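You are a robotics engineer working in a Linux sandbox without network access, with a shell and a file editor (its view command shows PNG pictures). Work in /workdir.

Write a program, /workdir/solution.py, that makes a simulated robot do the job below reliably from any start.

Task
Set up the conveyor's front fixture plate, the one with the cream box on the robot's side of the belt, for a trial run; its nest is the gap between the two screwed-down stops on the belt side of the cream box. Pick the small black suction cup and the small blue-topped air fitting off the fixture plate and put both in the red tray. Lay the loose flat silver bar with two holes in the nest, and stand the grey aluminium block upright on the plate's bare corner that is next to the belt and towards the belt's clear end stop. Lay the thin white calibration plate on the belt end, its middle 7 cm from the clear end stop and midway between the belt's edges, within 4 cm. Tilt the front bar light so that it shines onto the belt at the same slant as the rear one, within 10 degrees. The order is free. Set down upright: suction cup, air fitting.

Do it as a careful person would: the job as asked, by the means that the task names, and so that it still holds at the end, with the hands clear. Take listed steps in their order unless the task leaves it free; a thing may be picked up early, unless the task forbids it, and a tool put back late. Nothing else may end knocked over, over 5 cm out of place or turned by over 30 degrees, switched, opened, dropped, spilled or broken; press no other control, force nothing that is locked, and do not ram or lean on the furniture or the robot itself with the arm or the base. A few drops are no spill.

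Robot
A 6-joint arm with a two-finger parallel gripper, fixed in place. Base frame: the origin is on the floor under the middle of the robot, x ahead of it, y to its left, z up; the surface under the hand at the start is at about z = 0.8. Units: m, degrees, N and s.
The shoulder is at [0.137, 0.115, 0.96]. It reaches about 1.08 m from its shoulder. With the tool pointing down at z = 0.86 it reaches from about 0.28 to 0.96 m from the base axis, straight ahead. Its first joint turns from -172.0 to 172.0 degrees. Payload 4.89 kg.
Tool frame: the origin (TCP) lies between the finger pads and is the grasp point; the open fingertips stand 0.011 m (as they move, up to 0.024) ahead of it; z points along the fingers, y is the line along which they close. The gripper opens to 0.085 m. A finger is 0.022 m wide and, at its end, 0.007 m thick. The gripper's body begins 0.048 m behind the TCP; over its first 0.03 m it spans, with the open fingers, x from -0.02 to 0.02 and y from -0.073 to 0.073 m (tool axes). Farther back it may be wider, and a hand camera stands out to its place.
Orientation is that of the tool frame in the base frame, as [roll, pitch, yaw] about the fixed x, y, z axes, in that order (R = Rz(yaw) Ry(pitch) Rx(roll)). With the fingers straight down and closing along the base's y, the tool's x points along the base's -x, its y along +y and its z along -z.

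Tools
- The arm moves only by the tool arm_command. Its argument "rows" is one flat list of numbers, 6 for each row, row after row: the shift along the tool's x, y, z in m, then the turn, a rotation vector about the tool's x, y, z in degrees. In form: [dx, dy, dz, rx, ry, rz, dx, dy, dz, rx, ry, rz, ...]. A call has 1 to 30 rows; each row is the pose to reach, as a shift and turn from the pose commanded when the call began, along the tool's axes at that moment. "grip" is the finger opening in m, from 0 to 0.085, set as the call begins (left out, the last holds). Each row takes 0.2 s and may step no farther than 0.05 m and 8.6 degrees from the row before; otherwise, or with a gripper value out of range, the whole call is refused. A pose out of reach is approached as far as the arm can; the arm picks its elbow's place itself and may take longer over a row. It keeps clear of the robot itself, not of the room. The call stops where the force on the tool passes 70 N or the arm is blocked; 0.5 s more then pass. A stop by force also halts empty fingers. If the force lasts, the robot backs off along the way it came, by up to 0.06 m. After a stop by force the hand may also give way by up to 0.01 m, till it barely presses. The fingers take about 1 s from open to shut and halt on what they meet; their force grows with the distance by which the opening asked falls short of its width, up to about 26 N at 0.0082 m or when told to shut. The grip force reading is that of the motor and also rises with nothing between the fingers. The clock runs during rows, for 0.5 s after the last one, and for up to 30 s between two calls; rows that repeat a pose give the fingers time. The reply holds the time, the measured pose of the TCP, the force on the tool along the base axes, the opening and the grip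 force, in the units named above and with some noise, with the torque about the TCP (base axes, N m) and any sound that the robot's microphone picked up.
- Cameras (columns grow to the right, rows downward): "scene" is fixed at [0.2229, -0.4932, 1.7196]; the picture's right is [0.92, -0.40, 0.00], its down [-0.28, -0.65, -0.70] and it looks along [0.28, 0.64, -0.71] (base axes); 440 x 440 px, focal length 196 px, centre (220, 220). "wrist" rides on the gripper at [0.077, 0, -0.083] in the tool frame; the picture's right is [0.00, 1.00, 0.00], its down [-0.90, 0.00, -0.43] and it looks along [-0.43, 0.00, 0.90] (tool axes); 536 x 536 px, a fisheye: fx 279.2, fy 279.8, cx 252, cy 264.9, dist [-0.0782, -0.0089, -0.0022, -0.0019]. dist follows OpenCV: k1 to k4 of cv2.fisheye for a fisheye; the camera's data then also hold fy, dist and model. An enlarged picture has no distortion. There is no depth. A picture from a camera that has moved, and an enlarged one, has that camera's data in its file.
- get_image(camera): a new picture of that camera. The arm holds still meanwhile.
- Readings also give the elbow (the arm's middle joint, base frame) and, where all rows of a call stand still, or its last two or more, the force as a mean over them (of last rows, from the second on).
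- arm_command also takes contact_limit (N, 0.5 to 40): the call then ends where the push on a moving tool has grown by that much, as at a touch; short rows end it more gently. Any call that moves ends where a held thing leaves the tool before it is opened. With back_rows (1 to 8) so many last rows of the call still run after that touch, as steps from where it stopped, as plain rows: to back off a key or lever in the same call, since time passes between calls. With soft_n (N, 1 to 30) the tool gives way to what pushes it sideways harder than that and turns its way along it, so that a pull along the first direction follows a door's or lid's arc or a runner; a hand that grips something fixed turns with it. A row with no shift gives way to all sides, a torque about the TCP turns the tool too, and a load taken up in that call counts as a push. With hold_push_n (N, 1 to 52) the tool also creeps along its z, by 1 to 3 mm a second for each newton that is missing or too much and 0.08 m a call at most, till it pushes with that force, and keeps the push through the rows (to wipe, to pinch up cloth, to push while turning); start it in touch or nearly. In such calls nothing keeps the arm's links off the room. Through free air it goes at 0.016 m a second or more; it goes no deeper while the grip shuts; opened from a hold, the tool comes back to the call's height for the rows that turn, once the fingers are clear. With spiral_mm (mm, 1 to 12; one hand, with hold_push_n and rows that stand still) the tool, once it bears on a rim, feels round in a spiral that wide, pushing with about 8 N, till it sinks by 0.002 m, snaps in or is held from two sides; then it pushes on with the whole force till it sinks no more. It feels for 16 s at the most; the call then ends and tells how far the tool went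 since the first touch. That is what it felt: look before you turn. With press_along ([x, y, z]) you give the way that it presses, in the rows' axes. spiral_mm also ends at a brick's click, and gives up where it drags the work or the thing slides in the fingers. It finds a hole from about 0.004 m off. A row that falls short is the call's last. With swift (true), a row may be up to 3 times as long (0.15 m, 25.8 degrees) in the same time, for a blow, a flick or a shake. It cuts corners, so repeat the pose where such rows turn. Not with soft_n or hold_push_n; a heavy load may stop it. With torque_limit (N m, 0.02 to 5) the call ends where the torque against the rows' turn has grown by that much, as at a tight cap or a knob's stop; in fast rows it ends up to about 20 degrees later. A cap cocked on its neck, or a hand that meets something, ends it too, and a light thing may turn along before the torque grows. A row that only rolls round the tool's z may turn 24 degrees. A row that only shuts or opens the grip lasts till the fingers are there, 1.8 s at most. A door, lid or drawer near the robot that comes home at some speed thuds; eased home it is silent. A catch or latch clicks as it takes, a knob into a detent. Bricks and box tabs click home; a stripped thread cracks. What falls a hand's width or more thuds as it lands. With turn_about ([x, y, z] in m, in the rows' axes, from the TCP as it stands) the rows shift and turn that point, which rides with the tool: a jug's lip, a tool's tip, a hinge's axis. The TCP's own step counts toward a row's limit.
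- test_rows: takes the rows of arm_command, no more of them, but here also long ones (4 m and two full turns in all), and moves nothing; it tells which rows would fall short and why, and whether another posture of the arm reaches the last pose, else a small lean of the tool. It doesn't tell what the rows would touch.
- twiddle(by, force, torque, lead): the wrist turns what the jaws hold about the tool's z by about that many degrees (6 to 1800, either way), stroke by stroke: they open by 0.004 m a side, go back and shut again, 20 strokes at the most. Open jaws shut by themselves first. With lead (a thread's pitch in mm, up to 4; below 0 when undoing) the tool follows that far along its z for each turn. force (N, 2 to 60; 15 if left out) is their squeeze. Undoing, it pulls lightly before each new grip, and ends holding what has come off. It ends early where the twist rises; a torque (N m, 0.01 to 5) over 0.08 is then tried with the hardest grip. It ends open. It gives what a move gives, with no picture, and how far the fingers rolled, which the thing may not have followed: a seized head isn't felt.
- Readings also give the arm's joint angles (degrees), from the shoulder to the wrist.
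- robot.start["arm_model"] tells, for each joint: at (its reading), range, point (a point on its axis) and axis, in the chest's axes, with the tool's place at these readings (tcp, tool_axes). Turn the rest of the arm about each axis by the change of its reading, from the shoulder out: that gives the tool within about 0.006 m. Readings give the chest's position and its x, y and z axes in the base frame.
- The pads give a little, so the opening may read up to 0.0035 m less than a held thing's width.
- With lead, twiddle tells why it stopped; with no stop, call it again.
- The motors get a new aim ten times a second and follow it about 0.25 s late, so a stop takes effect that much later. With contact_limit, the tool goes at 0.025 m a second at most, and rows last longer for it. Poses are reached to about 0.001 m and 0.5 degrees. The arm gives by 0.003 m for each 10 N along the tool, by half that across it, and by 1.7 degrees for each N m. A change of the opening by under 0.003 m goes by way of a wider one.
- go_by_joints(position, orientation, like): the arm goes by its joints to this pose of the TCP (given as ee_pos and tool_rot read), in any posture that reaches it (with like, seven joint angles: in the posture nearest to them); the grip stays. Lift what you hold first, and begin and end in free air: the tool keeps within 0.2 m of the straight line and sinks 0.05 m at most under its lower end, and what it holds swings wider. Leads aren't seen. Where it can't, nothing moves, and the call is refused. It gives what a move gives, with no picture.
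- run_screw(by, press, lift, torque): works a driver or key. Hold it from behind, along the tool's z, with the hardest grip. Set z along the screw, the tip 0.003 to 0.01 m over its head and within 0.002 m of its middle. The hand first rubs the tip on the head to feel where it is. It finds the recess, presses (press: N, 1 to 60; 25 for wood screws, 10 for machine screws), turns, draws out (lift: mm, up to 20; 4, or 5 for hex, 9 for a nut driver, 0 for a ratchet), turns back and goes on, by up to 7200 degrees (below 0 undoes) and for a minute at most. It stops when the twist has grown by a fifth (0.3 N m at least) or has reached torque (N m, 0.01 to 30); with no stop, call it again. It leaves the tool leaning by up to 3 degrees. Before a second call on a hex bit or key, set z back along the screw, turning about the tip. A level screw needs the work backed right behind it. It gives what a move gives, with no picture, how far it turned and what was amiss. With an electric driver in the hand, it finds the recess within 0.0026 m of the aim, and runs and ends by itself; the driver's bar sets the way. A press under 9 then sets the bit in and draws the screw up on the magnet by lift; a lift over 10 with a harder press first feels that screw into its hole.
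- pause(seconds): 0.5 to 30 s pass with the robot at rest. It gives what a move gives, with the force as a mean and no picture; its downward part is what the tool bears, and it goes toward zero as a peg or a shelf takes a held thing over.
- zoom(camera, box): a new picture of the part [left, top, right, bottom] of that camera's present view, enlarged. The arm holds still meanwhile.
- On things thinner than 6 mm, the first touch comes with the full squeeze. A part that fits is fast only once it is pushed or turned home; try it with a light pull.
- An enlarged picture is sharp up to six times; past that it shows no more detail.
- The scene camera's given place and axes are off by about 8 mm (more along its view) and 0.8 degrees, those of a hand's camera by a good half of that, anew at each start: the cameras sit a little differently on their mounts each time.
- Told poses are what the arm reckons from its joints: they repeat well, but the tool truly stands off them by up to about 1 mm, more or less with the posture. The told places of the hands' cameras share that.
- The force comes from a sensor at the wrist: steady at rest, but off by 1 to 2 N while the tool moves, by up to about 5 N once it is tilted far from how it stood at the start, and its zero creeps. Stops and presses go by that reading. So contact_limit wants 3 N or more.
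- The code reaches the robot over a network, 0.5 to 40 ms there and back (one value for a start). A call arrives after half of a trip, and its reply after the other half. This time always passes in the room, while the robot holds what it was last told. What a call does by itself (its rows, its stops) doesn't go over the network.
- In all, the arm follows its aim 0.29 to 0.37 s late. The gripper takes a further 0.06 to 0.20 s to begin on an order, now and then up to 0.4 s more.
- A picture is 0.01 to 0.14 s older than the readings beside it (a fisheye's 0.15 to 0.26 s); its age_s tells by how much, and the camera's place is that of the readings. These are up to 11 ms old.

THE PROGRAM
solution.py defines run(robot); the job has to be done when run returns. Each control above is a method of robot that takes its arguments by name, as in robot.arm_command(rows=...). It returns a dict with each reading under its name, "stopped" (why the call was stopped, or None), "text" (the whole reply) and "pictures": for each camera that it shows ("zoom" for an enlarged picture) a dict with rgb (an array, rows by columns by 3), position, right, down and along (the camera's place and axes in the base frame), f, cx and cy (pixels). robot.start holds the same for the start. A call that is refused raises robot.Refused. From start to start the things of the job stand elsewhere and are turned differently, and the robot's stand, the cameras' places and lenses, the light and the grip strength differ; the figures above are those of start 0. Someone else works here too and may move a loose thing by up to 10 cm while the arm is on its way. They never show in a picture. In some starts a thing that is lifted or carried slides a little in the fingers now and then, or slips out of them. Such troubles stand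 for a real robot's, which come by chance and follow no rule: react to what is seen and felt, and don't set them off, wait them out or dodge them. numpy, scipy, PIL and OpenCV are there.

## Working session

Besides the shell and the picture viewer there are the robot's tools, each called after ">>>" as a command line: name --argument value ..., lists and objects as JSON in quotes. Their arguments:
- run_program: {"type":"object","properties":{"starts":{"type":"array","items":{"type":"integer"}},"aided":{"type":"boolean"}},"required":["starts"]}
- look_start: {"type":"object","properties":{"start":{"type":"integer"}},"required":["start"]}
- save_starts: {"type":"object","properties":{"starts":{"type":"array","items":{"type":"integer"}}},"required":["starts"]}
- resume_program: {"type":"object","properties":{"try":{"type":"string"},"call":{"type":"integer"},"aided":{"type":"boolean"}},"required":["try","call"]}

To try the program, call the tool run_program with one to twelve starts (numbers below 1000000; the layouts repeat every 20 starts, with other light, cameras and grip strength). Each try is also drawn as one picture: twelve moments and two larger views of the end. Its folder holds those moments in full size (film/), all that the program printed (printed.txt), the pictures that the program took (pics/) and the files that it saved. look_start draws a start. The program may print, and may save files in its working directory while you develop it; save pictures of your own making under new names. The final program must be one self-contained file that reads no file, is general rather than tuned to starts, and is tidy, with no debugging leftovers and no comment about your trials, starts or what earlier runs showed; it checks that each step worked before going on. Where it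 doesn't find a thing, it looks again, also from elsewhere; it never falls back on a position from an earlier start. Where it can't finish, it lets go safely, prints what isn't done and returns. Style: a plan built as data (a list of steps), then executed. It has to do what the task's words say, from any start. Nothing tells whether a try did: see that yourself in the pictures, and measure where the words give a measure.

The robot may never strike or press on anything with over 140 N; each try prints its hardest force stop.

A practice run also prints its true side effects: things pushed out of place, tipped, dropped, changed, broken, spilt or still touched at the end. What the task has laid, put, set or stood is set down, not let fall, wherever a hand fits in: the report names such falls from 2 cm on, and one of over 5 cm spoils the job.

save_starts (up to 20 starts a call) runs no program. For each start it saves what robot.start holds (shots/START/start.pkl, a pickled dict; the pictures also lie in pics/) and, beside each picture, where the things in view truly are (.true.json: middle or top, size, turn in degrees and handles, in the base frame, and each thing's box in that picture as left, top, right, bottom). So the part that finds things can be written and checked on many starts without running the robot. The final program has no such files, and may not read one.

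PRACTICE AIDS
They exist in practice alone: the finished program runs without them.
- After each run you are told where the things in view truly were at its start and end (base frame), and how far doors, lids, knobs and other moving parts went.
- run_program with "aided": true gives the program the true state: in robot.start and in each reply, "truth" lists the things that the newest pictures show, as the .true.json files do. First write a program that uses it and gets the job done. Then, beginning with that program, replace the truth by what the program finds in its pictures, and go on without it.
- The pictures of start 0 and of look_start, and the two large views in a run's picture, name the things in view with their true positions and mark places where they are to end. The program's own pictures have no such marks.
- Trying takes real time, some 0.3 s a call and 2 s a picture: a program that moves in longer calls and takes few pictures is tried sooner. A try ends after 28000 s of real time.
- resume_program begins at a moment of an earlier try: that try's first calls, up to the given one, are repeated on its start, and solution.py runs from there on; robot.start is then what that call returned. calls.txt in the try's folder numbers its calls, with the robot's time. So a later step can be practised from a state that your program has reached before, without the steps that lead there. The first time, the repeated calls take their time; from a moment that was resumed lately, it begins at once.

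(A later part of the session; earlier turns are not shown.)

```bash
cd /workdir && wc -l src/*.py dev/*.py && cat src/10_geometry.py src/20_arm.py src/30_camera.py
```

```text
   132 src/10_geometry.py
   158 src/20_arm.py
   112 src/30_camera.py
   146 src/40_station.py
   351 src/50_things.py
   262 src/60_looking.py
   225 src/65_handling.py
   189 src/70_plan.py
    65 dev/base.py
    50 dev/collect.py
    57 dev/evalspot.py
    42 dev/g0.py
    69 dev/harness.py
    27 dev/kin.py
    41 dev/lib.py
    12 dev/mont.py
    44 dev/plantest.py
    10 dev/pm.py
    10 dev/pmm.py
     2 dev/stack.py
    92 dev/survey.py
  2096 total
import itertools
from contextlib import suppress
from dataclasses import dataclass, field
from functools import cached_property, lru_cache
from operator import itemgetter

import cv2
import numpy as np
from scipy import ndimage
from scipy.optimize import least_squares, minimize
from scipy.spatial.transform import Rotation

# ---------------------------------------------------------------- geometry

X, Y, UP = np.eye(3)
FINGERS_DOWN = np.diag([-1.0, 1.0, -1.0])
first_of = itemgetter(0)


class Setback(Exception):
    """Something went otherwise than planned; the step may be tried again."""


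class Slip(Setback):
    """The held thing has left the fingers."""


class Lost(Setback):
    """A thing shows from none of the lookouts."""


def turn(axis, degrees):
    return Rotation.from_rotvec(np.asarray(axis) * degrees, degrees=True).as_matrix()


def attitude(yaw=0.0, lean=0.0):
    """Tool axes: fingers down, leaning away from the hand camera, turned about the vertical."""
    return turn(UP, yaw) @ turn(Y, -lean) @ FINGERS_DOWN


def heading(vector):
    return float(np.degrees(np.arctan2(vector[1], vector[0])))


def wrap(degrees, period=360.0):
    return (degrees + period / 2) % period - period / 2


def unit(vectors):
    return vectors / (np.linalg.norm(vectors, axis=-1, keepdims=True) + 1e-12)


def angle_between(axes, other):
    return float(np.degrees(Rotation.from_matrix(axes @ other.T).magnitude()))


def at_height(point, z):
    return np.array([point[0], point[1], z])


def level_distance(a, b):
    return float(np.hypot(a[0] - b[0], a[1] - b[1]))


@dataclass
class Pose:
    position: np.ndarray
    axes: np.ndarray = field(default_factory=lambda: np.eye(3))

    def outer(self, points):
        """Points of this frame, in the frame around it."""
        return self.position + np.asarray(points, float) @ self.axes.T

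    def inner(self, points):
        """Points of the frame around it, in this frame."""
        return (np.asarray(points, float) - self.position) @ self.axes

    def __matmul__(self, other):
        return Pose(self.outer(other.position), self.axes @ other.axes)

    def inverse(self):
        return Pose(self.inner(np.zeros(3)), self.axes.T)

    def shifted(self, shift):
        return Pose(self.position + shift, self.axes)

    def turned(self, rotation, about):
        return Pose(about + rotation @ (self.position - about), rotation @ self.axes)

    @property
    def yaw(self):
        return heading(self.axes[:, 0])


def is_upright(pose):
    return pose.axes[2, 2] > 0.9


@dataclass
class Box:
    frame: Pose
    low: tuple
    high: tuple

    def distance(self, points):
        """Distance of each point from the box, below 0 inside it."""
        x, y, z = beyond = self.beyond(points)
        return np.sqrt((np.maximum(beyond, 0) ** 2).sum(axis=0)) + np.minimum(np.maximum(np.maximum(x, y), z), 0)

    def beyond(self, points):
        """How far the points lie outside the box along each of its axes."""
        local = self.frame.inner(points)
        return np.moveaxis(np.maximum(np.array(self.low) - local, local - np.array(self.high)), -1, 0)


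def clearance(points, boxes, enough):
    """Distance of each point from the nearest box, counted up to enough."""
    low, high = points.reshape(-1, 3).min(axis=0), points.reshape(-1, 3).max(axis=0)
    room = np.full(points.shape[:-1], enough)
    for box in boxes:
        if (box.beyond((low + high) / 2) < (high - low) / 2 @ np.abs(box.frame.axes) + enough).all():
            room = np.minimum(room, box.distance(points))
    return room


def box_points(low, high, spacing):
    """Points on the faces of a box."""
    ticks = [np.linspace(a, b, int(abs(b - a) / spacing) + 2) for a, b in zip(low, high)]
    points = np.stack(np.meshgrid(*ticks), axis=-1).reshape(-1, 3)
    return points[((points == low) | (points == high)).any(axis=1)]


# ---------------------------------------------------------------- the arm

FULL_OPENING = 0.085
MAX_ROWS = 30
ELBOW, LEAST_ELBOW_BEND = 2, 14.0
LINK_RADIUS = 0.062


def tip_reach(opening):
    """How far the fingertips stand ahead of the TCP; they swing forward as they shut."""
    return float(np.interp(opening, [0.0, 0.015, 0.03, 0.05, 0.07, 0.085],
                           [0.024, 0.0242, 0.0235, 0.021, 0.0165, 0.0112]))


def tilt_and_yaw(axes):
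    """Tool axes as a level rotation vector and a yaw, which blend without winding up the wrist."""
    normal = np.cross(-UP, axes[:, 2])
    tilt = unit(normal) * np.degrees(np.arctan2(np.linalg.norm(normal), -axes[2, 2]))
    return np.array([tilt[0], tilt[1], heading(-(turn(tilt, -1.0) @ axes)[:, 0])])


def way(start, end, step, swing=7.0, eased=True):
    """Poses from start to end, keeping their distance from the base, about step metres and swing degrees apart."""
    line = np.linspace(start.position, end.position, 41)
    radii = np.hypot(line[:, 0], line[:, 1])
    line[:, :2] *= np.maximum(min(radii[0], radii[-1], 0.45) / radii, 1.0)[:, None]
    run = np.r_[0.0, np.cumsum(np.linalg.norm(np.diff(line, axis=0), axis=1) + 1e-9)]
    first, last = tilt_and_yaw(start.axes), tilt_and_yaw(end.axes)
    sweep = np.hypot(*(last - first)[:2]) + abs(last[2] - first[2])
    speeds = np.ones(int(np.ceil(max(run[-1] / step, sweep / swing))))
    if eased:
        speeds = np.r_[0.25, 0.6, speeds[1:], 0.6, 0.25]
    poses = []
    for share in np.cumsum(speeds) / speeds.sum():
        tilt_x, tilt_y, yaw = first + share * (last - first)
        position = np.array([np.interp(share * run[-1], run, coordinate) for coordinate in line.T])
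        poses.append(Pose(position, turn([tilt_x, tilt_y, 0.0], 1.0) @ attitude(yaw)))
    return poses


@lru_cache(maxsize=64)
def finger_points(opening, spacing=0.004):
    """Points on the two fingers, in the tool frame."""
    finger = np.vstack([box_points((-0.011, 0.0, -0.007), (0.011, 0.0075, 0.0), spacing),
                        box_points((-0.011, 0.0, -0.038), (0.011, 0.014, -0.007), 1.5 * spacing)])
    finger += [0.0, opening / 2, tip_reach(opening)]
    return np.vstack([finger, finger * [1, -1, 1]])


@lru_cache(maxsize=64)
def hand_points(opening):
    """Points on the fingers' links, the gripper's body and the camera, in the tool frame."""
    link = np.vstack([box_points((-0.02, 0.0, -0.043), (0.02, 0.022, -0.038), 0.015),
                      box_points((-0.02, 0.0, -0.06), (0.02, 0.034, -0.043), 0.018)])
    link += [0.0, opening / 2, tip_reach(opening)]
    return np.vstack([link, link * [1, -1, 1],
                      box_points((-0.02, -0.073, -0.09), (0.02, 0.073, -0.04), 0.026),
                      box_points((-0.056, -0.04, -0.2), (0.04, 0.04, -0.078), 0.033),
                      box_points((0.06, -0.02, -0.115), (0.098, 0.02, -0.078), 0.021)])


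class Kinematics:
    """The arm's joint chain, to tell which poses it reaches."""

    def __init__(self, start):
        model = start["arm_model"]
        chest = Pose(np.array(start["chest position"]), np.array(start["chest axes"]).T)
        used = np.linalg.norm(model["axis"], axis=1) > 0.5
        self.home = np.array(model["at"])[used]
        self.limits = np.array(model["range"])[used] + [6.0, -6.0]
        self.limits[ELBOW, 0] = LEAST_ELBOW_BEND
        self.points = chest.outer(np.array(model["point"])[used])
        self.axes = unit(np.array(model["axis"])[used] @ chest.axes.T)
        self.tool = chest @ Pose(np.array(model["tcp"]), np.array(model["tool_axes"]).T)

    def forward(self, angles):
        turns = Rotation.from_rotvec(self.axes * (angles - self.home)[:, None], degrees=True)
        chain, points, axes = Pose(np.zeros(3)), [], []
        for rotation, point, axis in zip(turns.as_matrix(), self.points, self.axes):
            points.append(chain.outer(point))
            axes.append(chain.axes @ axis)
            chain = chain @ Pose(point - rotation @ point, rotation)
        return chain @ self.tool, np.array(points), np.array(axes)

    def links(self, pose):
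        """Points along the forearm and the wrist with the tool at this pose; None if it is out of reach."""
        angles = self.home.copy()
        swing = heading(pose.position - self.points[0]) - heading(self.tool.position - self.points[0])
        angles[0] += swing
        angles[-1] += swing - tilt_and_yaw(pose.axes)[2] + tilt_and_yaw(self.tool.axes)[2]
        for _ in range(24):
            angles = np.clip(angles, *self.limits.T)
            tool, points, axes = self.forward(angles)
            twist = Rotation.from_matrix(pose.axes @ tool.axes.T).as_rotvec()
            error = np.r_[pose.position - tool.position, 0.3 * twist]
            if np.linalg.norm(error) < 0.0005:
                wrist = points[4] + axes[4] * ((points[5] - points[4]) @ axes[4])
                return np.vstack([np.linspace(points[2], points[3], 7), np.linspace(points[3], points[4], 3),
                                  np.linspace(points[4], wrist, 3)])
            jacobian = np.vstack([np.cross(axes, tool.position - points).T, 0.3 * axes.T])
            change = np.degrees(np.linalg.solve(jacobian.T @ jacobian + 1e-5 * np.eye(6), jacobian.T @ error))
            angles = angles + change * min(1.0, 15.0 / np.abs(change).max())
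        return None


class Arm:
    def __init__(self, robot):
        self.robot = robot
        self.links = Kinematics(robot.start).links
        self.note(robot.start)

    def reaches(self, pose):
        return self.links(pose) is not None

    def within_reach(self, pose, about=None, most=40.0):
        """The pose, leant outwards about a point as little as the arm needs to reach it; None if that fails."""
        about = pose.position if about is None else about
        leant = (pose.turned(turn(unit(np.cross(about, UP)), lean), about) for lean in np.linspace(0.0, most, 11)[1:])
        return next(filter(self.reaches, itertools.chain([pose], leant if np.hypot(*about[:2]) > 0.6 else [])), None)

    def note(self, reply):
        axes = Rotation.from_euler("xyz", reply["tool_rot"], degrees=True).as_matrix()
        self.pose = Pose(np.array(reply["ee_pos"], float), axes)
        self.opening = reply["opening"]
        return reply

    def follow(self, poses, **options):
        """Run through the poses; tells whether a touch ended the move."""
        for first in range(0, len(poses), MAX_ROWS):
            rows = []
            for pose in poses[first:first + MAX_ROWS]:
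                step = self.pose.inverse() @ pose
                rows += [*step.position, *Rotation.from_matrix(step.axes).as_rotvec(degrees=True)]
            reply = self.note(self.robot.arm_command(rows=[float(value) for value in rows], **options))
            if reply["stopped"] and "as much as was asked" in reply["stopped"]:
                return True
            if reply["stopped"]:
                raise (Slip if "left the tool" in reply["stopped"] else Setback)(reply["stopped"])
            if np.linalg.norm(self.pose.position - pose.position) > 0.02 or angle_between(self.pose.axes, pose.axes) > 6:
                raise Setback("the arm fell short of a pose")
        return False

    def move(self, *targets, step=0.04, swing=7.0, **options):
        """Go through the targets and come to rest."""
        poses = []
        for start, end in zip((self.pose,) + targets, targets):
            poses += way(start, end, step, swing)
        self.follow(poses + poses[-1:], **options)

    def feel(self, target, step=0.0015, force=3.0):
        """Creep towards the target; tells whether the tool touched something on the way."""
        return self.follow(way(self.pose, target, step, eased=False), contact_limit=force)

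    def grip(self, opening):
        rows = 3 + int(np.ceil(abs(opening - self.opening) / 0.015))
        self.note(self.robot.arm_command(rows=[0.0] * 6 * rows, grip=float(opening)))


# ---------------------------------------------------------------- the hand camera

FREE_VIEW, VIEW_BETWEEN_FINGERS = 30.0, 46.0  # degrees from the tool's z up to which the gripper hides nothing


class Picture:
    """A picture with its camera, set right by the known error of the camera's mount."""

    def __init__(self, data, mount, error, opening=0.0):
        self.data, self.opening = data, opening
        self.rgb = np.asarray(data["rgb"], np.float32)
        self.told = Pose(np.array(data["position"], float), np.c_[data["right"], data["down"], data["along"]])
        self.tool = self.told @ mount.inverse()
        self.correct(error)

    def correct(self, error):
        self.camera = self.told @ Pose(error[:3], turn(error[3:], 1.0))

    def project(self, points):
        x, y, z = np.moveaxis(self.camera.inner(points), -1, 0)
        if self.data.get("model") == "fisheye":
            radius = np.hypot(x, y) + 1e-12
            angle = np.minimum(np.arctan2(radius, z), 1.4)
            gain = angle * np.polyval([*self.data["dist"][::-1], 1.0], angle ** 2) / radius
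        else:
            gain = 1.0 / np.maximum(z, 1e-3)
        return np.stack([self.data["f"] * x * gain + self.data["cx"],
                         self.data.get("fy", self.data["f"]) * y * gain + self.data["cy"]], axis=-1)

    def shows(self, points):
        """Which points lie inside the picture and clear of the gripper."""
        pixels = self.project(points)
        rays = unit(np.asarray(points) - self.camera.position)
        x, y, z = np.moveaxis(rays @ self.tool.axes, -1, 0)
        free = np.where(np.abs(y) < 4.4 * self.opening * z, VIEW_BETWEEN_FINGERS, FREE_VIEW)
        inside = ((pixels > 1) & (pixels < np.array(self.rgb.shape[1::-1]) - 1)).all(axis=-1)
        return inside & (np.degrees(np.arctan2(-x, z)) < free) & (rays @ self.camera.axes[:, 2] > 0.5)

    def colours(self, points, blur=0.0):
        pixels = (self.project(points) - 0.5).astype(np.float32)
        table = pixels.reshape(-1, pixels.shape[-2], 2)
        rgb = cv2.GaussianBlur(self.rgb, (0, 0), blur) if blur > 0.5 else self.rgb
        colours = cv2.remap(rgb, table, None, cv2.INTER_LINEAR, borderMode=cv2.BORDER_REPLICATE)
        return colours.reshape(*pixels.shape[:-1], 3)


class TopView:
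    """A picture redrawn on a level square about a point: rows run along x, columns along y."""

    def __init__(self, picture, centre, half, pixel):
        ticks = np.arange(-round(half / pixel), round(half / pixel) + 1) * pixel
        self.pixel, self.eye = pixel, picture.camera.position
        self.points = centre + ticks[:, None, None] * X + ticks[None, :, None] * Y
        self.rgb = picture.colours(self.points, 0.4 * pixel * picture.data["f"] / np.linalg.norm(centre - self.eye))
        self.seen = picture.shows(self.points)

    def point(self, row, column):
        return self.points[0, 0] + self.pixel * np.array([row, column, 0.0])

    def along_rays(self, points, z):
        """Where the rays through these points meet that height."""
        rays = points - self.eye
        return self.eye + rays * ((z - self.eye[2]) / rays[..., 2:])

    def cells(self, points):
        """Where points of any height show, as complex numbers: row + i column."""
        return (self.along_rays(points, self.points[0, 0, 2]) - self.points[0, 0]) @ [1, 1j, 0] / self.pixel

    def disc(self, diameter):
        size = int(diameter / self.pixel) | 1
        return cv2.getStructuringElement(cv2.MORPH_ELLIPSE, (size, size))

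    def patches(self, mask):
        """Middle, area and outline (level coordinates) of each patch of a mask."""
        outlines = cv2.findContours((mask & self.seen).astype(np.uint8), cv2.RETR_EXTERNAL, cv2.CHAIN_APPROX_NONE)[0]
        for outline in outlines:
            moments = cv2.moments(outline)
            if moments["m00"] > 0:
                middle = self.point(moments["m01"] / moments["m00"], moments["m10"] / moments["m00"])
                area = (moments["m00"] + len(outline) / 2) * self.pixel ** 2
                yield middle, area, self.points[outline[:, 0, 1], outline[:, 0, 0], :2]


class Camera:
    def __init__(self, robot, arm):
        self.robot, self.arm = robot, arm
        self.lens = robot.start["pictures"]["wrist"]
        self.error = np.zeros(6)
        self.mount = arm.pose.inverse() @ Picture(self.lens, Pose(np.zeros(3)), self.error).told

    def stand(self, target, height, axes, ahead=0.0, aside=0.0):
        """The tool pose with the camera that high over the target, which shows so many degrees from the tool's z."""
        ray = axes @ [-np.tan(np.radians(ahead)), np.tan(np.radians(aside)), 1.0]
        return Pose(target + ray * height / ray[2] - axes @ self.mount.position, axes)

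    def wide(self):
        reply = self.robot.get_image(camera="wrist")
        return Picture(reply["pictures"]["wrist"], self.mount, self.error, self.arm.opening)

    def close_up(self, centre, radius):
        """An enlarged picture of a ball about a point."""
        view = Picture(self.lens, self.mount, self.error)
        view.told = self.arm.pose @ self.mount
        view.correct(self.error)
        size = min(view.rgb.shape[:2])
        half = self.lens["f"] * radius / np.linalg.norm(centre - view.camera.position)
        half = int(np.clip(half, size / 12, size / 4))
        column, row = np.clip(view.project(centre), half, size - half).astype(int).tolist()
        reply = self.robot.zoom(camera="wrist", box=[column - half, row - half, column + half, row + half])
        return Picture(reply["pictures"]["zoom"], self.mount, self.error, self.arm.opening)
```

```bash
cd /workdir && cat src/40_station.py src/50_things.py
```

```text
# ---------------------------------------------------------------- the station
# Its frame: the origin in the nest's middle on the fixture plate, x towards the belt,
# y along the belt towards the lights.

LID_TOP, BELT_TOP, TABLE_TOP = 0.0405, -0.033, -0.25
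LID_SCREWS = np.array([[-0.1187, -0.0547, LID_TOP], [-0.1227, 0.0546, LID_TOP],
                       [-0.0388, -0.0547, LID_TOP], [-0.0388, 0.0546, LID_TOP]])
NEST = np.array([0.003, 0.0, 0.0])
BARE_CORNER = np.array([-0.005, -0.123, 0.0])
BELT_MIDDLE, BELT_WIDTH, END_STOP = 0.144, 0.17, -0.226
FRONT_PIVOT, REAR_PIVOT = np.array([0.066, 0.398, 0.0625]), np.array([0.244, 0.398, 0.0625])
LIGHT_WIDTH, LIGHT_DEPTH = 0.034, 0.022
LIGHT_GROOVES = np.linspace(-0.706, 0.706, 5)

FIXED_PARTS = [
    ((-0.535, -1.2, -1.05), (0.8, 1.2, TABLE_TOP)),  # the table
    ((-0.147, -0.158, -0.15), (0.029, 0.141, 0.0)),  # the fixture plate
    ((-0.141, -0.068, 0.0), (-0.027, 0.068, LID_TOP)),  # the cream box
    ((0.055, -0.226, TABLE_TOP), (0.233, 1.0, BELT_TOP)),  # the belt
    ((-0.019, -0.081, -0.01), (0.027, -0.061, 0.008)),  # the stops
    ((-0.019, 0.061, -0.01), (0.027, 0.081, 0.008)),
    ((-0.027, -0.05, -0.01), (0.029, -0.044, 0.002)),  # the strips in the nest
    ((-0.027, 0.044, -0.01), (0.029, 0.05, 0.002)),
    ((-0.013, -0.076, 0.0), (0.021, -0.066, 0.016)),  # the stops' screw heads
    ((-0.013, 0.066, 0.0), (0.021, 0.076, 0.016)),
    ((0.025, -0.245, TABLE_TOP), (0.058, 1.0, -0.024)),  # the belt's rails
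    ((0.228, -0.245, TABLE_TOP), (0.262, 1.0, -0.024)),
    ((0.03, -0.233, TABLE_TOP), (0.26, -0.225, 0.024)),  # the clear end stop and its posts
    ((0.034, -0.226, TABLE_TOP), (0.06, -0.202, 0.036)),
    ((0.228, -0.226, TABLE_TOP), (0.256, -0.202, 0.036)),
    ((-0.098, -0.21, TABLE_TOP), (0.03, 1.0, -0.05)),  # the fixture's slide and drag chain
    ((-0.135, -0.205, -0.17), (0.03, -0.15, -0.018)),
    ((0.26, -0.16, TABLE_TOP), (0.44, 0.145, LID_TOP)),  # the rear fixture
    ((0.044, 0.28, BELT_TOP), (0.266, 0.516, 0.09)),  # the bar lights
    ((0.125, 0.37, 0.37), (0.5, 0.43, 0.7)),  # the camera over them
    ((-0.25, -0.82, TABLE_TOP), (0.0, -0.42, -0.1)),  # the control desk
]


def find_lid_screws(picture, centre, half, pixel):
    """The four black screws of the cream box, where their rays meet the level of the centre."""
    view = TopView(picture, centre, half, pixel)
    grey = cv2.GaussianBlur(view.rgb.mean(axis=2), (0, 0), 1.0)
    ground = cv2.morphologyEx(grey, cv2.MORPH_CLOSE, view.disc(0.014))
    spots = []
    for middle, area, outline in view.patches(grey < 0.68 * ground):
        radius = np.sqrt(area / np.pi)
        if 0.0018 < radius < 0.005 and np.linalg.norm(outline - middle[:2], axis=1).max() < 1.4 * radius:
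            spots.append(complex(*middle[:2]))
    spots = np.array(spots)
    pattern = LID_SCREWS[:, 0] + 1j * LID_SCREWS[:, 1]
    matches = []
    for first, last in itertools.permutations(spots, 2):
        factor = (last - first) / (pattern[-1] - pattern[0])
        if 0.75 < abs(factor) < 1.3 and factor.real > 0:
            misses = np.abs(first + factor * (pattern - pattern[0])[:, None] - spots)
            if misses.min(axis=1).max() < 0.0025:
                matches.append(spots[misses.argmin(axis=1)])
    for match in sorted(matches, key=lambda screws: abs(screws.mean())):
        screws = np.c_[match.real, match.imag, np.full(4, centre[2])]
        shares = np.linspace(0.15, 0.85, 8)[:, None, None]
        lid = picture.colours(screws + shares * (screws.mean(axis=0) - screws)).mean(axis=-1)
        if lid.min() > max(60.0, 0.75 * lid.max()):
            return screws
    return None


def fit_station(sightings):
    """The station's frame and the error of the camera's mount, from (picture, lid screws) pairs."""
    pixels = [picture.project(screws) for picture, screws in sightings]
    screws = sightings[-1][1]
    yaw = heading(screws[2] - screws[0])

    def misses(values):
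        points = Pose(values[:3], turn(UP, values[3])).outer(LID_SCREWS)
        offsets = values[10:].reshape(-1, 3)
        terms = [values[4:7] / 0.005, values[7:10] / 0.5, offsets.ravel() / 0.0003]
        for (picture, _), seen, offset in zip(sightings, pixels, offsets):
            picture.correct(values[4:10])
            terms.append((picture.project(points + offset) - seen).ravel() / 0.3)
        return np.concatenate(terms)

    guess = np.r_[screws[0] - turn(UP, yaw) @ LID_SCREWS[0], yaw, np.zeros(6 + 3 * len(sightings))]
    fit = least_squares(misses, guess, x_scale="jac", loss="soft_l1", f_scale=2.0)
    return Pose(fit.x[:3], turn(UP, fit.x[3])), fit.x[4:10]


def fit_belt_end(picture, station):
    """The point where the middle line of the dark belt meets the end stop."""
    offsets = np.arange(0.0, 0.14, 0.0005)
    inside = np.array([BELT_MIDDLE, END_STOP + 0.07, BELT_TOP])

    def edge(way, along):
        points = inside + offsets[:, None, None] * way + np.linspace(-0.04, 0.04, 41)[:, None] * along
        profile = np.median(picture.colours(station.outer(points)).mean(axis=-1), axis=1)
        return offsets[np.argmax(profile > 1.5 * np.median(profile[:80]) + 25.0)]

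    near, far, stop = edge(-X, Y), edge(X, Y), edge(-Y, X)
    if abs(near + far - BELT_WIDTH) > 0.015 or stop < 0.04:
        return None
    return station.outer(inside + [(far - near) / 2, -stop, 0.0])


def light_marks(picture, curtain):
    """How much each level line of a curtain of points looks like an edge, a groove, and where a glow begins."""
    grey = ndimage.uniform_filter1d(picture.colours(curtain).mean(axis=-1), 5, axis=1)
    shade = np.log(grey + 10.0)
    smooth = ndimage.grey_closing(shade, (17, 1))
    grooves = np.median(smooth - shade, axis=1)
    edges = np.median(np.abs(ndimage.gaussian_filter1d(smooth, 3.0, axis=0, order=1)), axis=1)
    glow = np.median(grey, axis=1) > 0.9 * max(grey.max(), 200.0)
    rise = ndimage.gaussian_filter1d(glow.astype(float), 4.0, order=1) * 4.0 * np.sqrt(2 * np.pi)
    return (edges / (ndimage.maximum_filter1d(edges, 21) + 0.01),
            grooves / (ndimage.maximum_filter1d(grooves, 15) + 0.15), rise)


def fit_light(pictures, station, pivot):
    """A bar light's slant towards the belt and its pivot, from its edges, grooved back and glowing face."""
    shifts = np.arange(-0.007, 0.0071, 0.00035)
    slant, shift_x, shift_z = np.meshgrid(np.arange(0.0, 80.0), shifts, shifts, indexing="ij")
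    rotor = np.exp(1j * np.radians(np.sign(BELT_MIDDLE - pivot[0]) * slant))
    heights = np.arange(-0.06, 0.06, 0.0002)
    curtain = station.outer(pivot + heights[:, None, None] * UP + np.linspace(-0.06, 0.06, 121)[:, None] * Y)

    def point(across, back):
        return shift_x + 1j * shift_z + rotor * complex(across * LIGHT_WIDTH, back * LIGHT_DEPTH) / 2

    corners = [point(-1, -1), point(1, -1), point(1, 1), point(-1, 1)]
    score = np.zeros(slant.shape)
    for picture in pictures:
        eye = complex(*(station.inner(picture.camera.position) - pivot)[::2])
        edges, grooves, rise = light_marks(picture, curtain)

        def mark(marks, where):
            return np.interp(eye.imag - eye.real * (where - eye).imag / (where - eye).real, heights, marks)

        facing = [((eye - a) / (b - a)).imag < 0 for a, b in zip(corners, corners[1:] + corners[:1])]
        score += sum(mark(edges, corners[i]) * (facing[i] | facing[i - 1]) for i in range(4)) / 3
        score += sum(mark(grooves, point(across, 1)) for across in LIGHT_GROOVES) / 5 * facing[2]
        score += (mark(rise, corners[1]) - mark(rise, corners[0])) / 2 * facing[0]
    best = np.unravel_index(np.argmax(score - 3000.0 * (shift_x ** 2 + shift_z ** 2)), score.shape)
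    if score[best] < 0.75 * len(pictures):
        return None
    return float(slant[best]), station.outer(pivot + [shift_x[best], 0.0, shift_z[best]])


# ---------------------------------------------------------------- the loose things


def sample(image, cells):
    return ndimage.map_coordinates(image, [cells.real, cells.imag], order=1, mode="nearest")


def peaks(score, spacing, least, count):
    cells = np.argwhere((score == ndimage.maximum_filter(score, spacing)) & (score > least))
    return sorted(map(tuple, cells), key=lambda cell: -score[cell])[:count]


def circle(radius, centre, count=24):
    angles = np.arange(count) * 2 * np.pi / count
    return np.asarray(centre) + radius * np.c_[np.cos(angles), np.sin(angles), np.zeros(count)]


def climb(score, pose, about, shift, swing):
    """The best-scoring pose nearby, moved in the level plane and turned about a point."""
    def moved(step):
        return pose.turned(turn(UP, swing * step[2]), about).shifted(shift * at_height(step, 0.0))

    simplex = np.vstack([np.zeros(3), np.eye(3)]) - 0.25
    return moved(minimize(lambda step: -score(moved(step)), np.zeros(3), method="Nelder-Mead",
                          options={"initial_simplex": simplex, "xatol": 0.08, "fatol": 0.004, "maxfev": 80}).x)


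class EdgeView(TopView):
    """Sharp edges of a top view as complex numbers: strength up to 1, at twice the angle of their normal."""

    def __init__(self, picture, centre, half, pixel):
        super().__init__(picture, centre, half, pixel)
        smooth = cv2.GaussianBlur(np.log(self.rgb + 60.0), (0, 0), 0.9)
        slopes = np.gradient(smooth, axis=0) + 1j * np.gradient(smooth, axis=1)
        squared = (slopes ** 2).mean(axis=2)
        size = np.sqrt(np.abs(squared)).astype(np.float32)
        ridge = cv2.morphologyEx(size, cv2.MORPH_TOPHAT, self.disc(9 * pixel))
        strength = ridge ** 2 / (cv2.dilate(ridge, self.disc(5 * pixel)) ** 2 + 0.005 ** 2)
        self.edges = 1.4 * ndimage.gaussian_filter(strength * self.seen * squared / (np.abs(squared) + 1e-12), 0.9)

    def along(self, cells, tangents):
        """How well an edge runs through each cell in that direction, up to 1."""
        return -(sample(self.edges, cells) * np.exp(-2j * np.angle(tangents))).real

    def support(self, curves, slack=0):
        """How well each curve (a row of points) runs along an edge that is at most slack cells away."""
        cells = self.cells(curves)
        tangents = np.exp(1j * np.angle(np.gradient(cells, axis=-1)))
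        asides = 1j * tangents * np.arange(-slack, slack + 0.1, 0.5)[:, None, None]
        return self.along(cells + asides, tangents).mean(axis=-1).max(axis=0)

    def rectangles(self, length, width, allowed, count):
        """Middle and yaw of the likeliest rectangles of that size."""
        side = len(self.edges)
        middle = ((side - 1) / 2,) * 2
        best, best_yaw = np.zeros((side, side), np.float32), np.zeros((side, side))
        rows, columns = length / self.pixel, width / self.pixel
        for yaw in np.arange(0.0, 90.0 if np.isclose(length, width) else 180.0, np.clip(200.0 / rows, 2.5, 6.0)):
            warp = cv2.getRotationMatrix2D(middle, -yaw, 1.0)
            edges = (self.edges * np.exp(-2j * np.radians(yaw))).real.astype(np.float32)
            edges = cv2.warpAffine(edges, warp, (side, side))
            ends = cv2.dilate(cv2.blur(edges, (int(0.75 * columns) | 1, 1)), np.ones((3, 1)))
            flanks = cv2.dilate(cv2.blur(-edges, (1, int(0.8 * rows) | 1)), np.ones((1, 3)))
            sides = np.array([np.roll(ends, way * round(rows / 2), 0) for way in (1, -1)]
                             + [np.roll(flanks, way * round(columns / 2), 1) for way in (1, -1)])
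            score = cv2.warpAffine(0.75 * sides.mean(axis=0) + 0.25 * sides.min(axis=0), warp, (side, side),
                                   flags=cv2.INTER_LINEAR | cv2.WARP_INVERSE_MAP)
            best_yaw[score > best] = yaw
            best = np.maximum(best, score)
        best -= 0.7 * ndimage.uniform_filter(np.abs(self.edges), int(0.55 * min(rows, columns)) | 1)
        return [(self.point(*cell), best_yaw[cell]) for cell in peaks(best * allowed, 9, 0.15, count)]

    def outline(self, points):
        """Evenly spaced cells round a convex body as it shows, with their outward normals."""
        cells = self.cells(points)
        hull = cv2.convexHull(np.c_[cells.real, cells.imag].astype(np.float32))[:, 0] @ [1, 1j]
        hull = np.r_[hull, hull[0]]
        run = np.r_[0.0, np.cumsum(np.abs(np.diff(hull)))]
        cells = np.interp(np.linspace(0.0, run[-1], 40, endpoint=False), run, hull)
        return cells, -1j * np.exp(1j * np.angle(np.roll(cells, -1) - np.roll(cells, 1)))


@dataclass
class Hold:
    """A way to hold a thing: the point between the pads, their gap, the heading of the line they close along."""
    point: np.ndarray
    width: float
    heading: float
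    cost: float = 0.0


@dataclass(eq=False)
class Thing:
    """A loose thing. Its frame: the origin in the middle of its foot, x along its length, z up."""
    name: str
    size: tuple
    tipped: tuple = ()  # its axes in the other ways that it can come to rest

    @cached_property
    def points(self):
        box = self.box(None)
        return box_points(box.low, box.high, 0.008)

    @property
    def radius(self):
        return float(np.linalg.norm(self.size)) / 2

    def box(self, pose):
        length, width, height = self.size
        return Box(pose, (-length / 2, -width / 2, 0.0), (length / 2, width / 2, height))

    def solids(self, pose):
        return [self.box(pose)]

    def untouchable(self, pose):
        """The parts of it that the fingers must keep off."""
        return []

    def middle(self, pose):
        return pose.outer(UP * self.size[2] / 2)

    def foot(self, pose):
        """The point of the surface under its middle."""
        return at_height(self.middle(pose), pose.outer(self.points)[:, 2].min())

    def resting(self, foot, axes):
        return Pose(foot - self.foot(Pose(np.zeros(3), axes)), axes)

    def lookalikes(self, pose):
        return [pose]

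    def view(self, picture, centre, half):
        return EdgeView(picture, centre + min(self.size) * UP, half + 1.8 * self.radius, max(0.0006, half / 220))

    def fit(self, views, pose):
        """Score (up to 1) and pose of its best match to all these views, near a pose."""
        pose = climb(lambda trial: sum(self.match(view, trial) for view in views) / len(views),
                     pose, self.middle(pose), 2.0 * views[0].pixel, 0.1 / self.radius)
        return float(np.mean([self.score(view, pose) for view in views])), pose

    def score(self, view, pose):
        return self.match(view, pose)


@dataclass(eq=False)
class Cuboid(Thing):
    holes: tuple = ()
    least_brightness: float = 20.0

    def lookalikes(self, pose):
        return [pose] if is_upright(pose) else [pose, pose @ Pose(self.size[2] * UP, turn(X, 180.0))]

    def holds(self, pose):
        point = pose.outer(0.6 * self.size[2] * UP)
        return [Hold(point, width, heading(axis) + side, 100.0 * (width - min(self.size[:2])))
                for axis, width in zip(pose.axes.T, self.size) if abs(axis[2]) < 0.5 and width < FULL_OPENING - 0.01
                for side in (0.0, 180.0)]

    def guesses(self, view, level, allowed):
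        """Rough poses of what might be this thing, resting on that level."""
        found = []
        for axes in (np.eye(3), *self.tipped):
            length, width, height = np.abs(axes) @ self.size
            scale = (view.eye[2] - view.points[0, 0, 2]) / (view.eye[2] - level - height)
            poses = [self.resting(view.along_rays(middle, level + height) - height * UP, turn(UP, yaw) @ axes)
                     for middle, yaw in view.rectangles(scale * length, scale * width, allowed, 40)]
            found += sorted(poses, key=lambda pose: -self.score(view, pose))[:3]
        return found

    def edges(self, view, pose, first=-0.75, last=0.75):
        """That stretch of each edge that faces the camera: those round the top, and the others."""
        half = np.array(self.size) / 2
        eye = pose.inner(view.eye) - half[2] * UP
        facing = {(axis, way): way * eye[axis] - half[axis] > 0.06 * np.linalg.norm(eye)
                  for axis in range(3) for way in (1, -1)}
        top, others = [], []
        for faces in itertools.combinations(facing, 2):
            if faces[0][0] != faces[1][0] and any(facing[face] for face in faces):
                shares = np.tile(np.linspace(first, last, 24)[:, None], 3)
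                for axis, way in faces:
                    shares[:, axis] = way
                on_top = any(way * pose.axes[2, axis] > 0.7 for axis, way in faces)
                (top if on_top else others).append(pose.outer((shares + UP) * half))
        return top, others

    def supports(self, view, pose, slack):
        """How well the edges round its top, its holes and its other edges show, and what each counts."""
        top, others = self.edges(view, pose)
        face = self.size[2] * (pose.inner(view.eye)[2] > 0)
        holes = [pose.outer(circle(0.003, (offset, 0.0, face))) for offset in self.holes]
        weights = [1.0] * len(top) + [2.0] * len(holes) + [20.0 * min(self.size)] * len(others)
        return view.support(np.array(top + holes + others), slack), np.array(weights)

    def match(self, view, pose):
        support, weights = self.supports(view, pose, 0.0)
        return np.average(support, weights=weights)

    def score(self, view, pose):
        """High where all its edges show and end at its corners, round a plain top without colour."""
        face = view.cells(self.top_face(pose))
        colour = np.median([sample(view.rgb[..., channel], face) for channel in range(3)], axis=1)
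        if colour.mean() < self.least_brightness or colour.min() < 0.45 * colour.max():
            return 0.0
        support, weights = self.supports(view, pose, 2.0)
        support = np.minimum(support / 0.6, 1.0)
        running_on = np.minimum(*(view.support(np.array(self.edges(view, pose, 1.2 * way, 1.7 * way)[0]), 1.5)
                                  for way in (1, -1)))
        return (0.75 * np.average(support, weights=weights) + 0.25 * support[weights >= 1.0].min()
                - 0.3 * np.sort(running_on)[-2] - np.abs(sample(view.edges, face)).mean())

    def top_face(self, pose):
        """Points on the plain part of the face that is uppermost."""
        axis = int(np.argmax(np.abs(pose.axes[2])))
        shares = np.array(list(itertools.product(np.linspace(-0.65, 0.65, 11), repeat=2)))
        points = (np.insert(shares, axis, np.sign(pose.axes[2, axis]), axis=1) + UP) * self.size / 2
        for offset in self.holes:
            points = points[np.hypot(points[:, 0] - offset, points[:, 1]) > 0.006]
        return pose.outer(points)


@dataclass(eq=False)
class RoundThing(Thing):
    """Parts on one axis, each given as (height, radius) rings: tinted ones, and a metal one that it is held by."""
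    tinted: tuple = ()
    metal: tuple = ()
    tint: object = None  # how strongly colours have the tint; a step of 1 sets it off clearly
    held_at: float = 0.0

    @cached_property
    def parts(self):
        return [np.vstack([circle(radius, height * UP) for height, radius in rings])
                for rings in (*self.tinted, self.metal)]

    @cached_property
    def points(self):
        return np.vstack(self.parts)

    def untouchable(self, pose):
        """Its rings that are wider than the metal part, each as a star of thin boxes."""
        return [Box(pose @ Pose(height * UP, turn(UP, yaw)), (-radius, -0.4 * radius, 0.0), (radius, 0.4 * radius, 0.0))
                for rings in self.tinted for height, radius in np.linspace(rings[0], rings[-1], 4)
                if radius > self.metal[0][1] + 0.002 for yaw in range(0, 180, 45)]

    def holds(self, pose):
        point, width, axis = pose.outer(self.held_at * UP), 2 * self.metal[0][1], heading(pose.axes[:, 2])
        if is_upright(pose):
            return [Hold(point, width, yaw) for yaw in range(0, 360, 15)]
        return ([Hold(point, width, axis + side) for side in (90.0, 270.0)]
                + [Hold(self.middle(pose), self.size[2], axis + side, 3.0) for side in (0.0, 180.0)])

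    def view(self, picture, centre, half):
        view = EdgeView(picture, centre + 0.008 * UP, half + 2 * self.radius, max(0.0004, half / 300))
        view.tint = self.tint(cv2.GaussianBlur(view.rgb, (0, 0), 0.8))
        return view

    def guesses(self, view, level, allowed):
        """Rough poses of what might be this thing, resting on that level."""
        near, around = (cv2.GaussianBlur(view.tint, (0, 0), reach / view.pixel) for reach in (0.003, 0.009))
        steps = np.arange(-0.005, 0.0051, 0.001) / view.pixel
        shifts = (steps + 1j * steps[:, None]).reshape(-1, 1)
        rests = [np.eye(3)] + [turn(UP, yaw) @ axes for axes in self.tipped for yaw in range(0, 360, 20)]
        found = []
        for cell in peaks((near - around) * view.seen * allowed, 15, 0.15, len(view.seen) // 65):
            trials = []
            for axes in rests:
                pose = self.resting(level * UP, axes)
                mark = pose.outer(self.parts[0].mean(axis=0))
                pose = pose.shifted(view.along_rays(view.point(*cell), mark[2]) - mark)
                scores = self.match(view, pose, shifts)
                shift = shifts[np.argmax(scores), 0] * view.pixel
                trials.append((scores.max(), pose.shifted([shift.real, shift.imag, 0.0])))
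            found += [pose for score, pose in (trials[0], max(trials[1:], key=first_of)) if score > 0.4]
        return found

    def match(self, view, pose, shifts=0.0):
        """How well the tint ends at the tinted parts' outline, and edges run round the metal part."""
        outlines = [view.outline(pose.outer(part)) for part in self.parts]
        ranges = [np.linalg.norm(pose.outer(part.mean(axis=0)) - view.eye) for part in self.parts]
        total, count = 0.0, 0.0
        for index, (cells, normals) in enumerate(outlines):
            for other, (rim, outward) in enumerate(outlines):
                if other != index and (other < len(self.tinted) or ranges[other] < ranges[index]):
                    clear = ((cells[:, None] - rim) / outward).real.max(axis=1) > 0.0008 / view.pixel
                    cells, normals = cells[clear], normals[clear]
            cells, step = cells + shifts, normals * 0.0011 / view.pixel
            if index < len(self.tinted):
                inside = sample(view.tint, cells - step)
                weight, marks = 1.0, np.clip(np.minimum(inside, inside - sample(view.tint, cells + step)), -1.0, 1.0)
            else:
                weight, marks = 0.5, np.max([view.along(cells + share * step, 1j * normals)
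                                             for share in (-0.6, 0.0, 0.4)], axis=0)
            total, count = total + weight * marks.sum(axis=-1), count + weight * len(normals)
        return total / count


def blackness(rgb):
    return np.log(220.0 / (rgb.max(axis=-1) + 1.5 * np.ptp(rgb, axis=-1) + 10.0)) / 0.55


def blueness(rgb):
    return np.log((rgb[..., 2] + 15.0) / (rgb[..., :2].max(axis=-1) + 15.0)) / 0.4


class Tray(Thing):
    FLOOR, WALL = 0.0035, 0.005

    def solids(self, pose):
        x, y, height = self.size[0] / 2, self.size[1] / 2, self.size[2]
        return [Box(pose, (-x, -y, 0.0), high) for high in
                ((x, y, self.FLOOR), (self.WALL - x, y, height), (x, self.WALL - y, height))
                ] + [Box(pose, low, (x, y, height)) for low in ((x - self.WALL, -y, 0.0), (-x, y - self.WALL, 0.0))]

    def view(self, picture, centre, half):
        view = TopView(picture, centre + self.size[2] * UP, half + 1.2 * self.radius, 0.001)
        red, green, blue = np.moveaxis(cv2.GaussianBlur(view.rgb, (0, 0), 1.0), -1, 0)
        view.tint = cv2.GaussianBlur(1.0 * (red > 1.4 * np.maximum(green, blue) + 12.0), (0, 0), 1.5)
        return view

    def guesses(self, view, level, allowed):
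        """Rough poses of red patches about as large as the tray."""
        found = []
        for _, _, outline in view.patches(view.tint > 0.5):
            middle, sides, yaw = cv2.minAreaRect(outline.astype(np.float32))
            if np.abs(np.sort(sides)[::-1] - self.size[:2]).max() < 0.045:
                found.append(Pose(at_height(middle, level), turn(UP, yaw + 90.0 * (sides[0] < sides[1]))))
        return found

    def match(self, view, pose, slack=0.003):
        """How well the red ends at that part of its rim that is in view."""
        half, shares = np.array(self.size) / 2, np.linspace(-0.8, 0.8, 15)[:, None]
        inner, outer = (view.cells(pose.outer(np.vstack([
            (side + shares * np.cross(UP, side) + 2 * UP) * half + beyond * side for side in (X, Y, -X, -Y)])))
            for beyond in (-slack, slack))
        shown = sample(view.seen.view(np.uint8), inner) * sample(view.seen.view(np.uint8), outer)
        return ((sample(view.tint, inner) - sample(view.tint, outer)) * shown).sum() / max(shown.sum(), 12)

    def score(self, view, pose):
        return self.match(view, pose, 0.008)


CUP = RoundThing("suction cup", (0.0205, 0.0205, 0.024), (turn(Y, 104.5),), tint=blackness, held_at=0.019,
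                 tinted=(((0.0, 0.0102), (0.001, 0.0102), (0.005, 0.005)), ((0.005, 0.005), (0.009, 0.005))),
                 metal=((0.009, 0.0039), (0.024, 0.0039)))
FITTING = RoundThing("air fitting", (0.015, 0.015, 0.021), (turn(Y, 90.0),), tint=blueness, held_at=0.0125,
                     tinted=(((0.017, 0.006), (0.021, 0.006)),), metal=((0.0, 0.0072), (0.016, 0.0072)))
BAR = Cuboid("silver bar", (0.046, 0.019, 0.008), (turn(X, 90.0),), holes=(-0.012, 0.012))
BLOCK = Cuboid("aluminium block", (0.03, 0.03, 0.046), (turn(Y, 90.0),))
PLATE = Cuboid("calibration plate", (0.1, 0.07, 0.004), least_brightness=100.0)
TRAY = Tray("red tray", (0.172, 0.122, 0.028))
```

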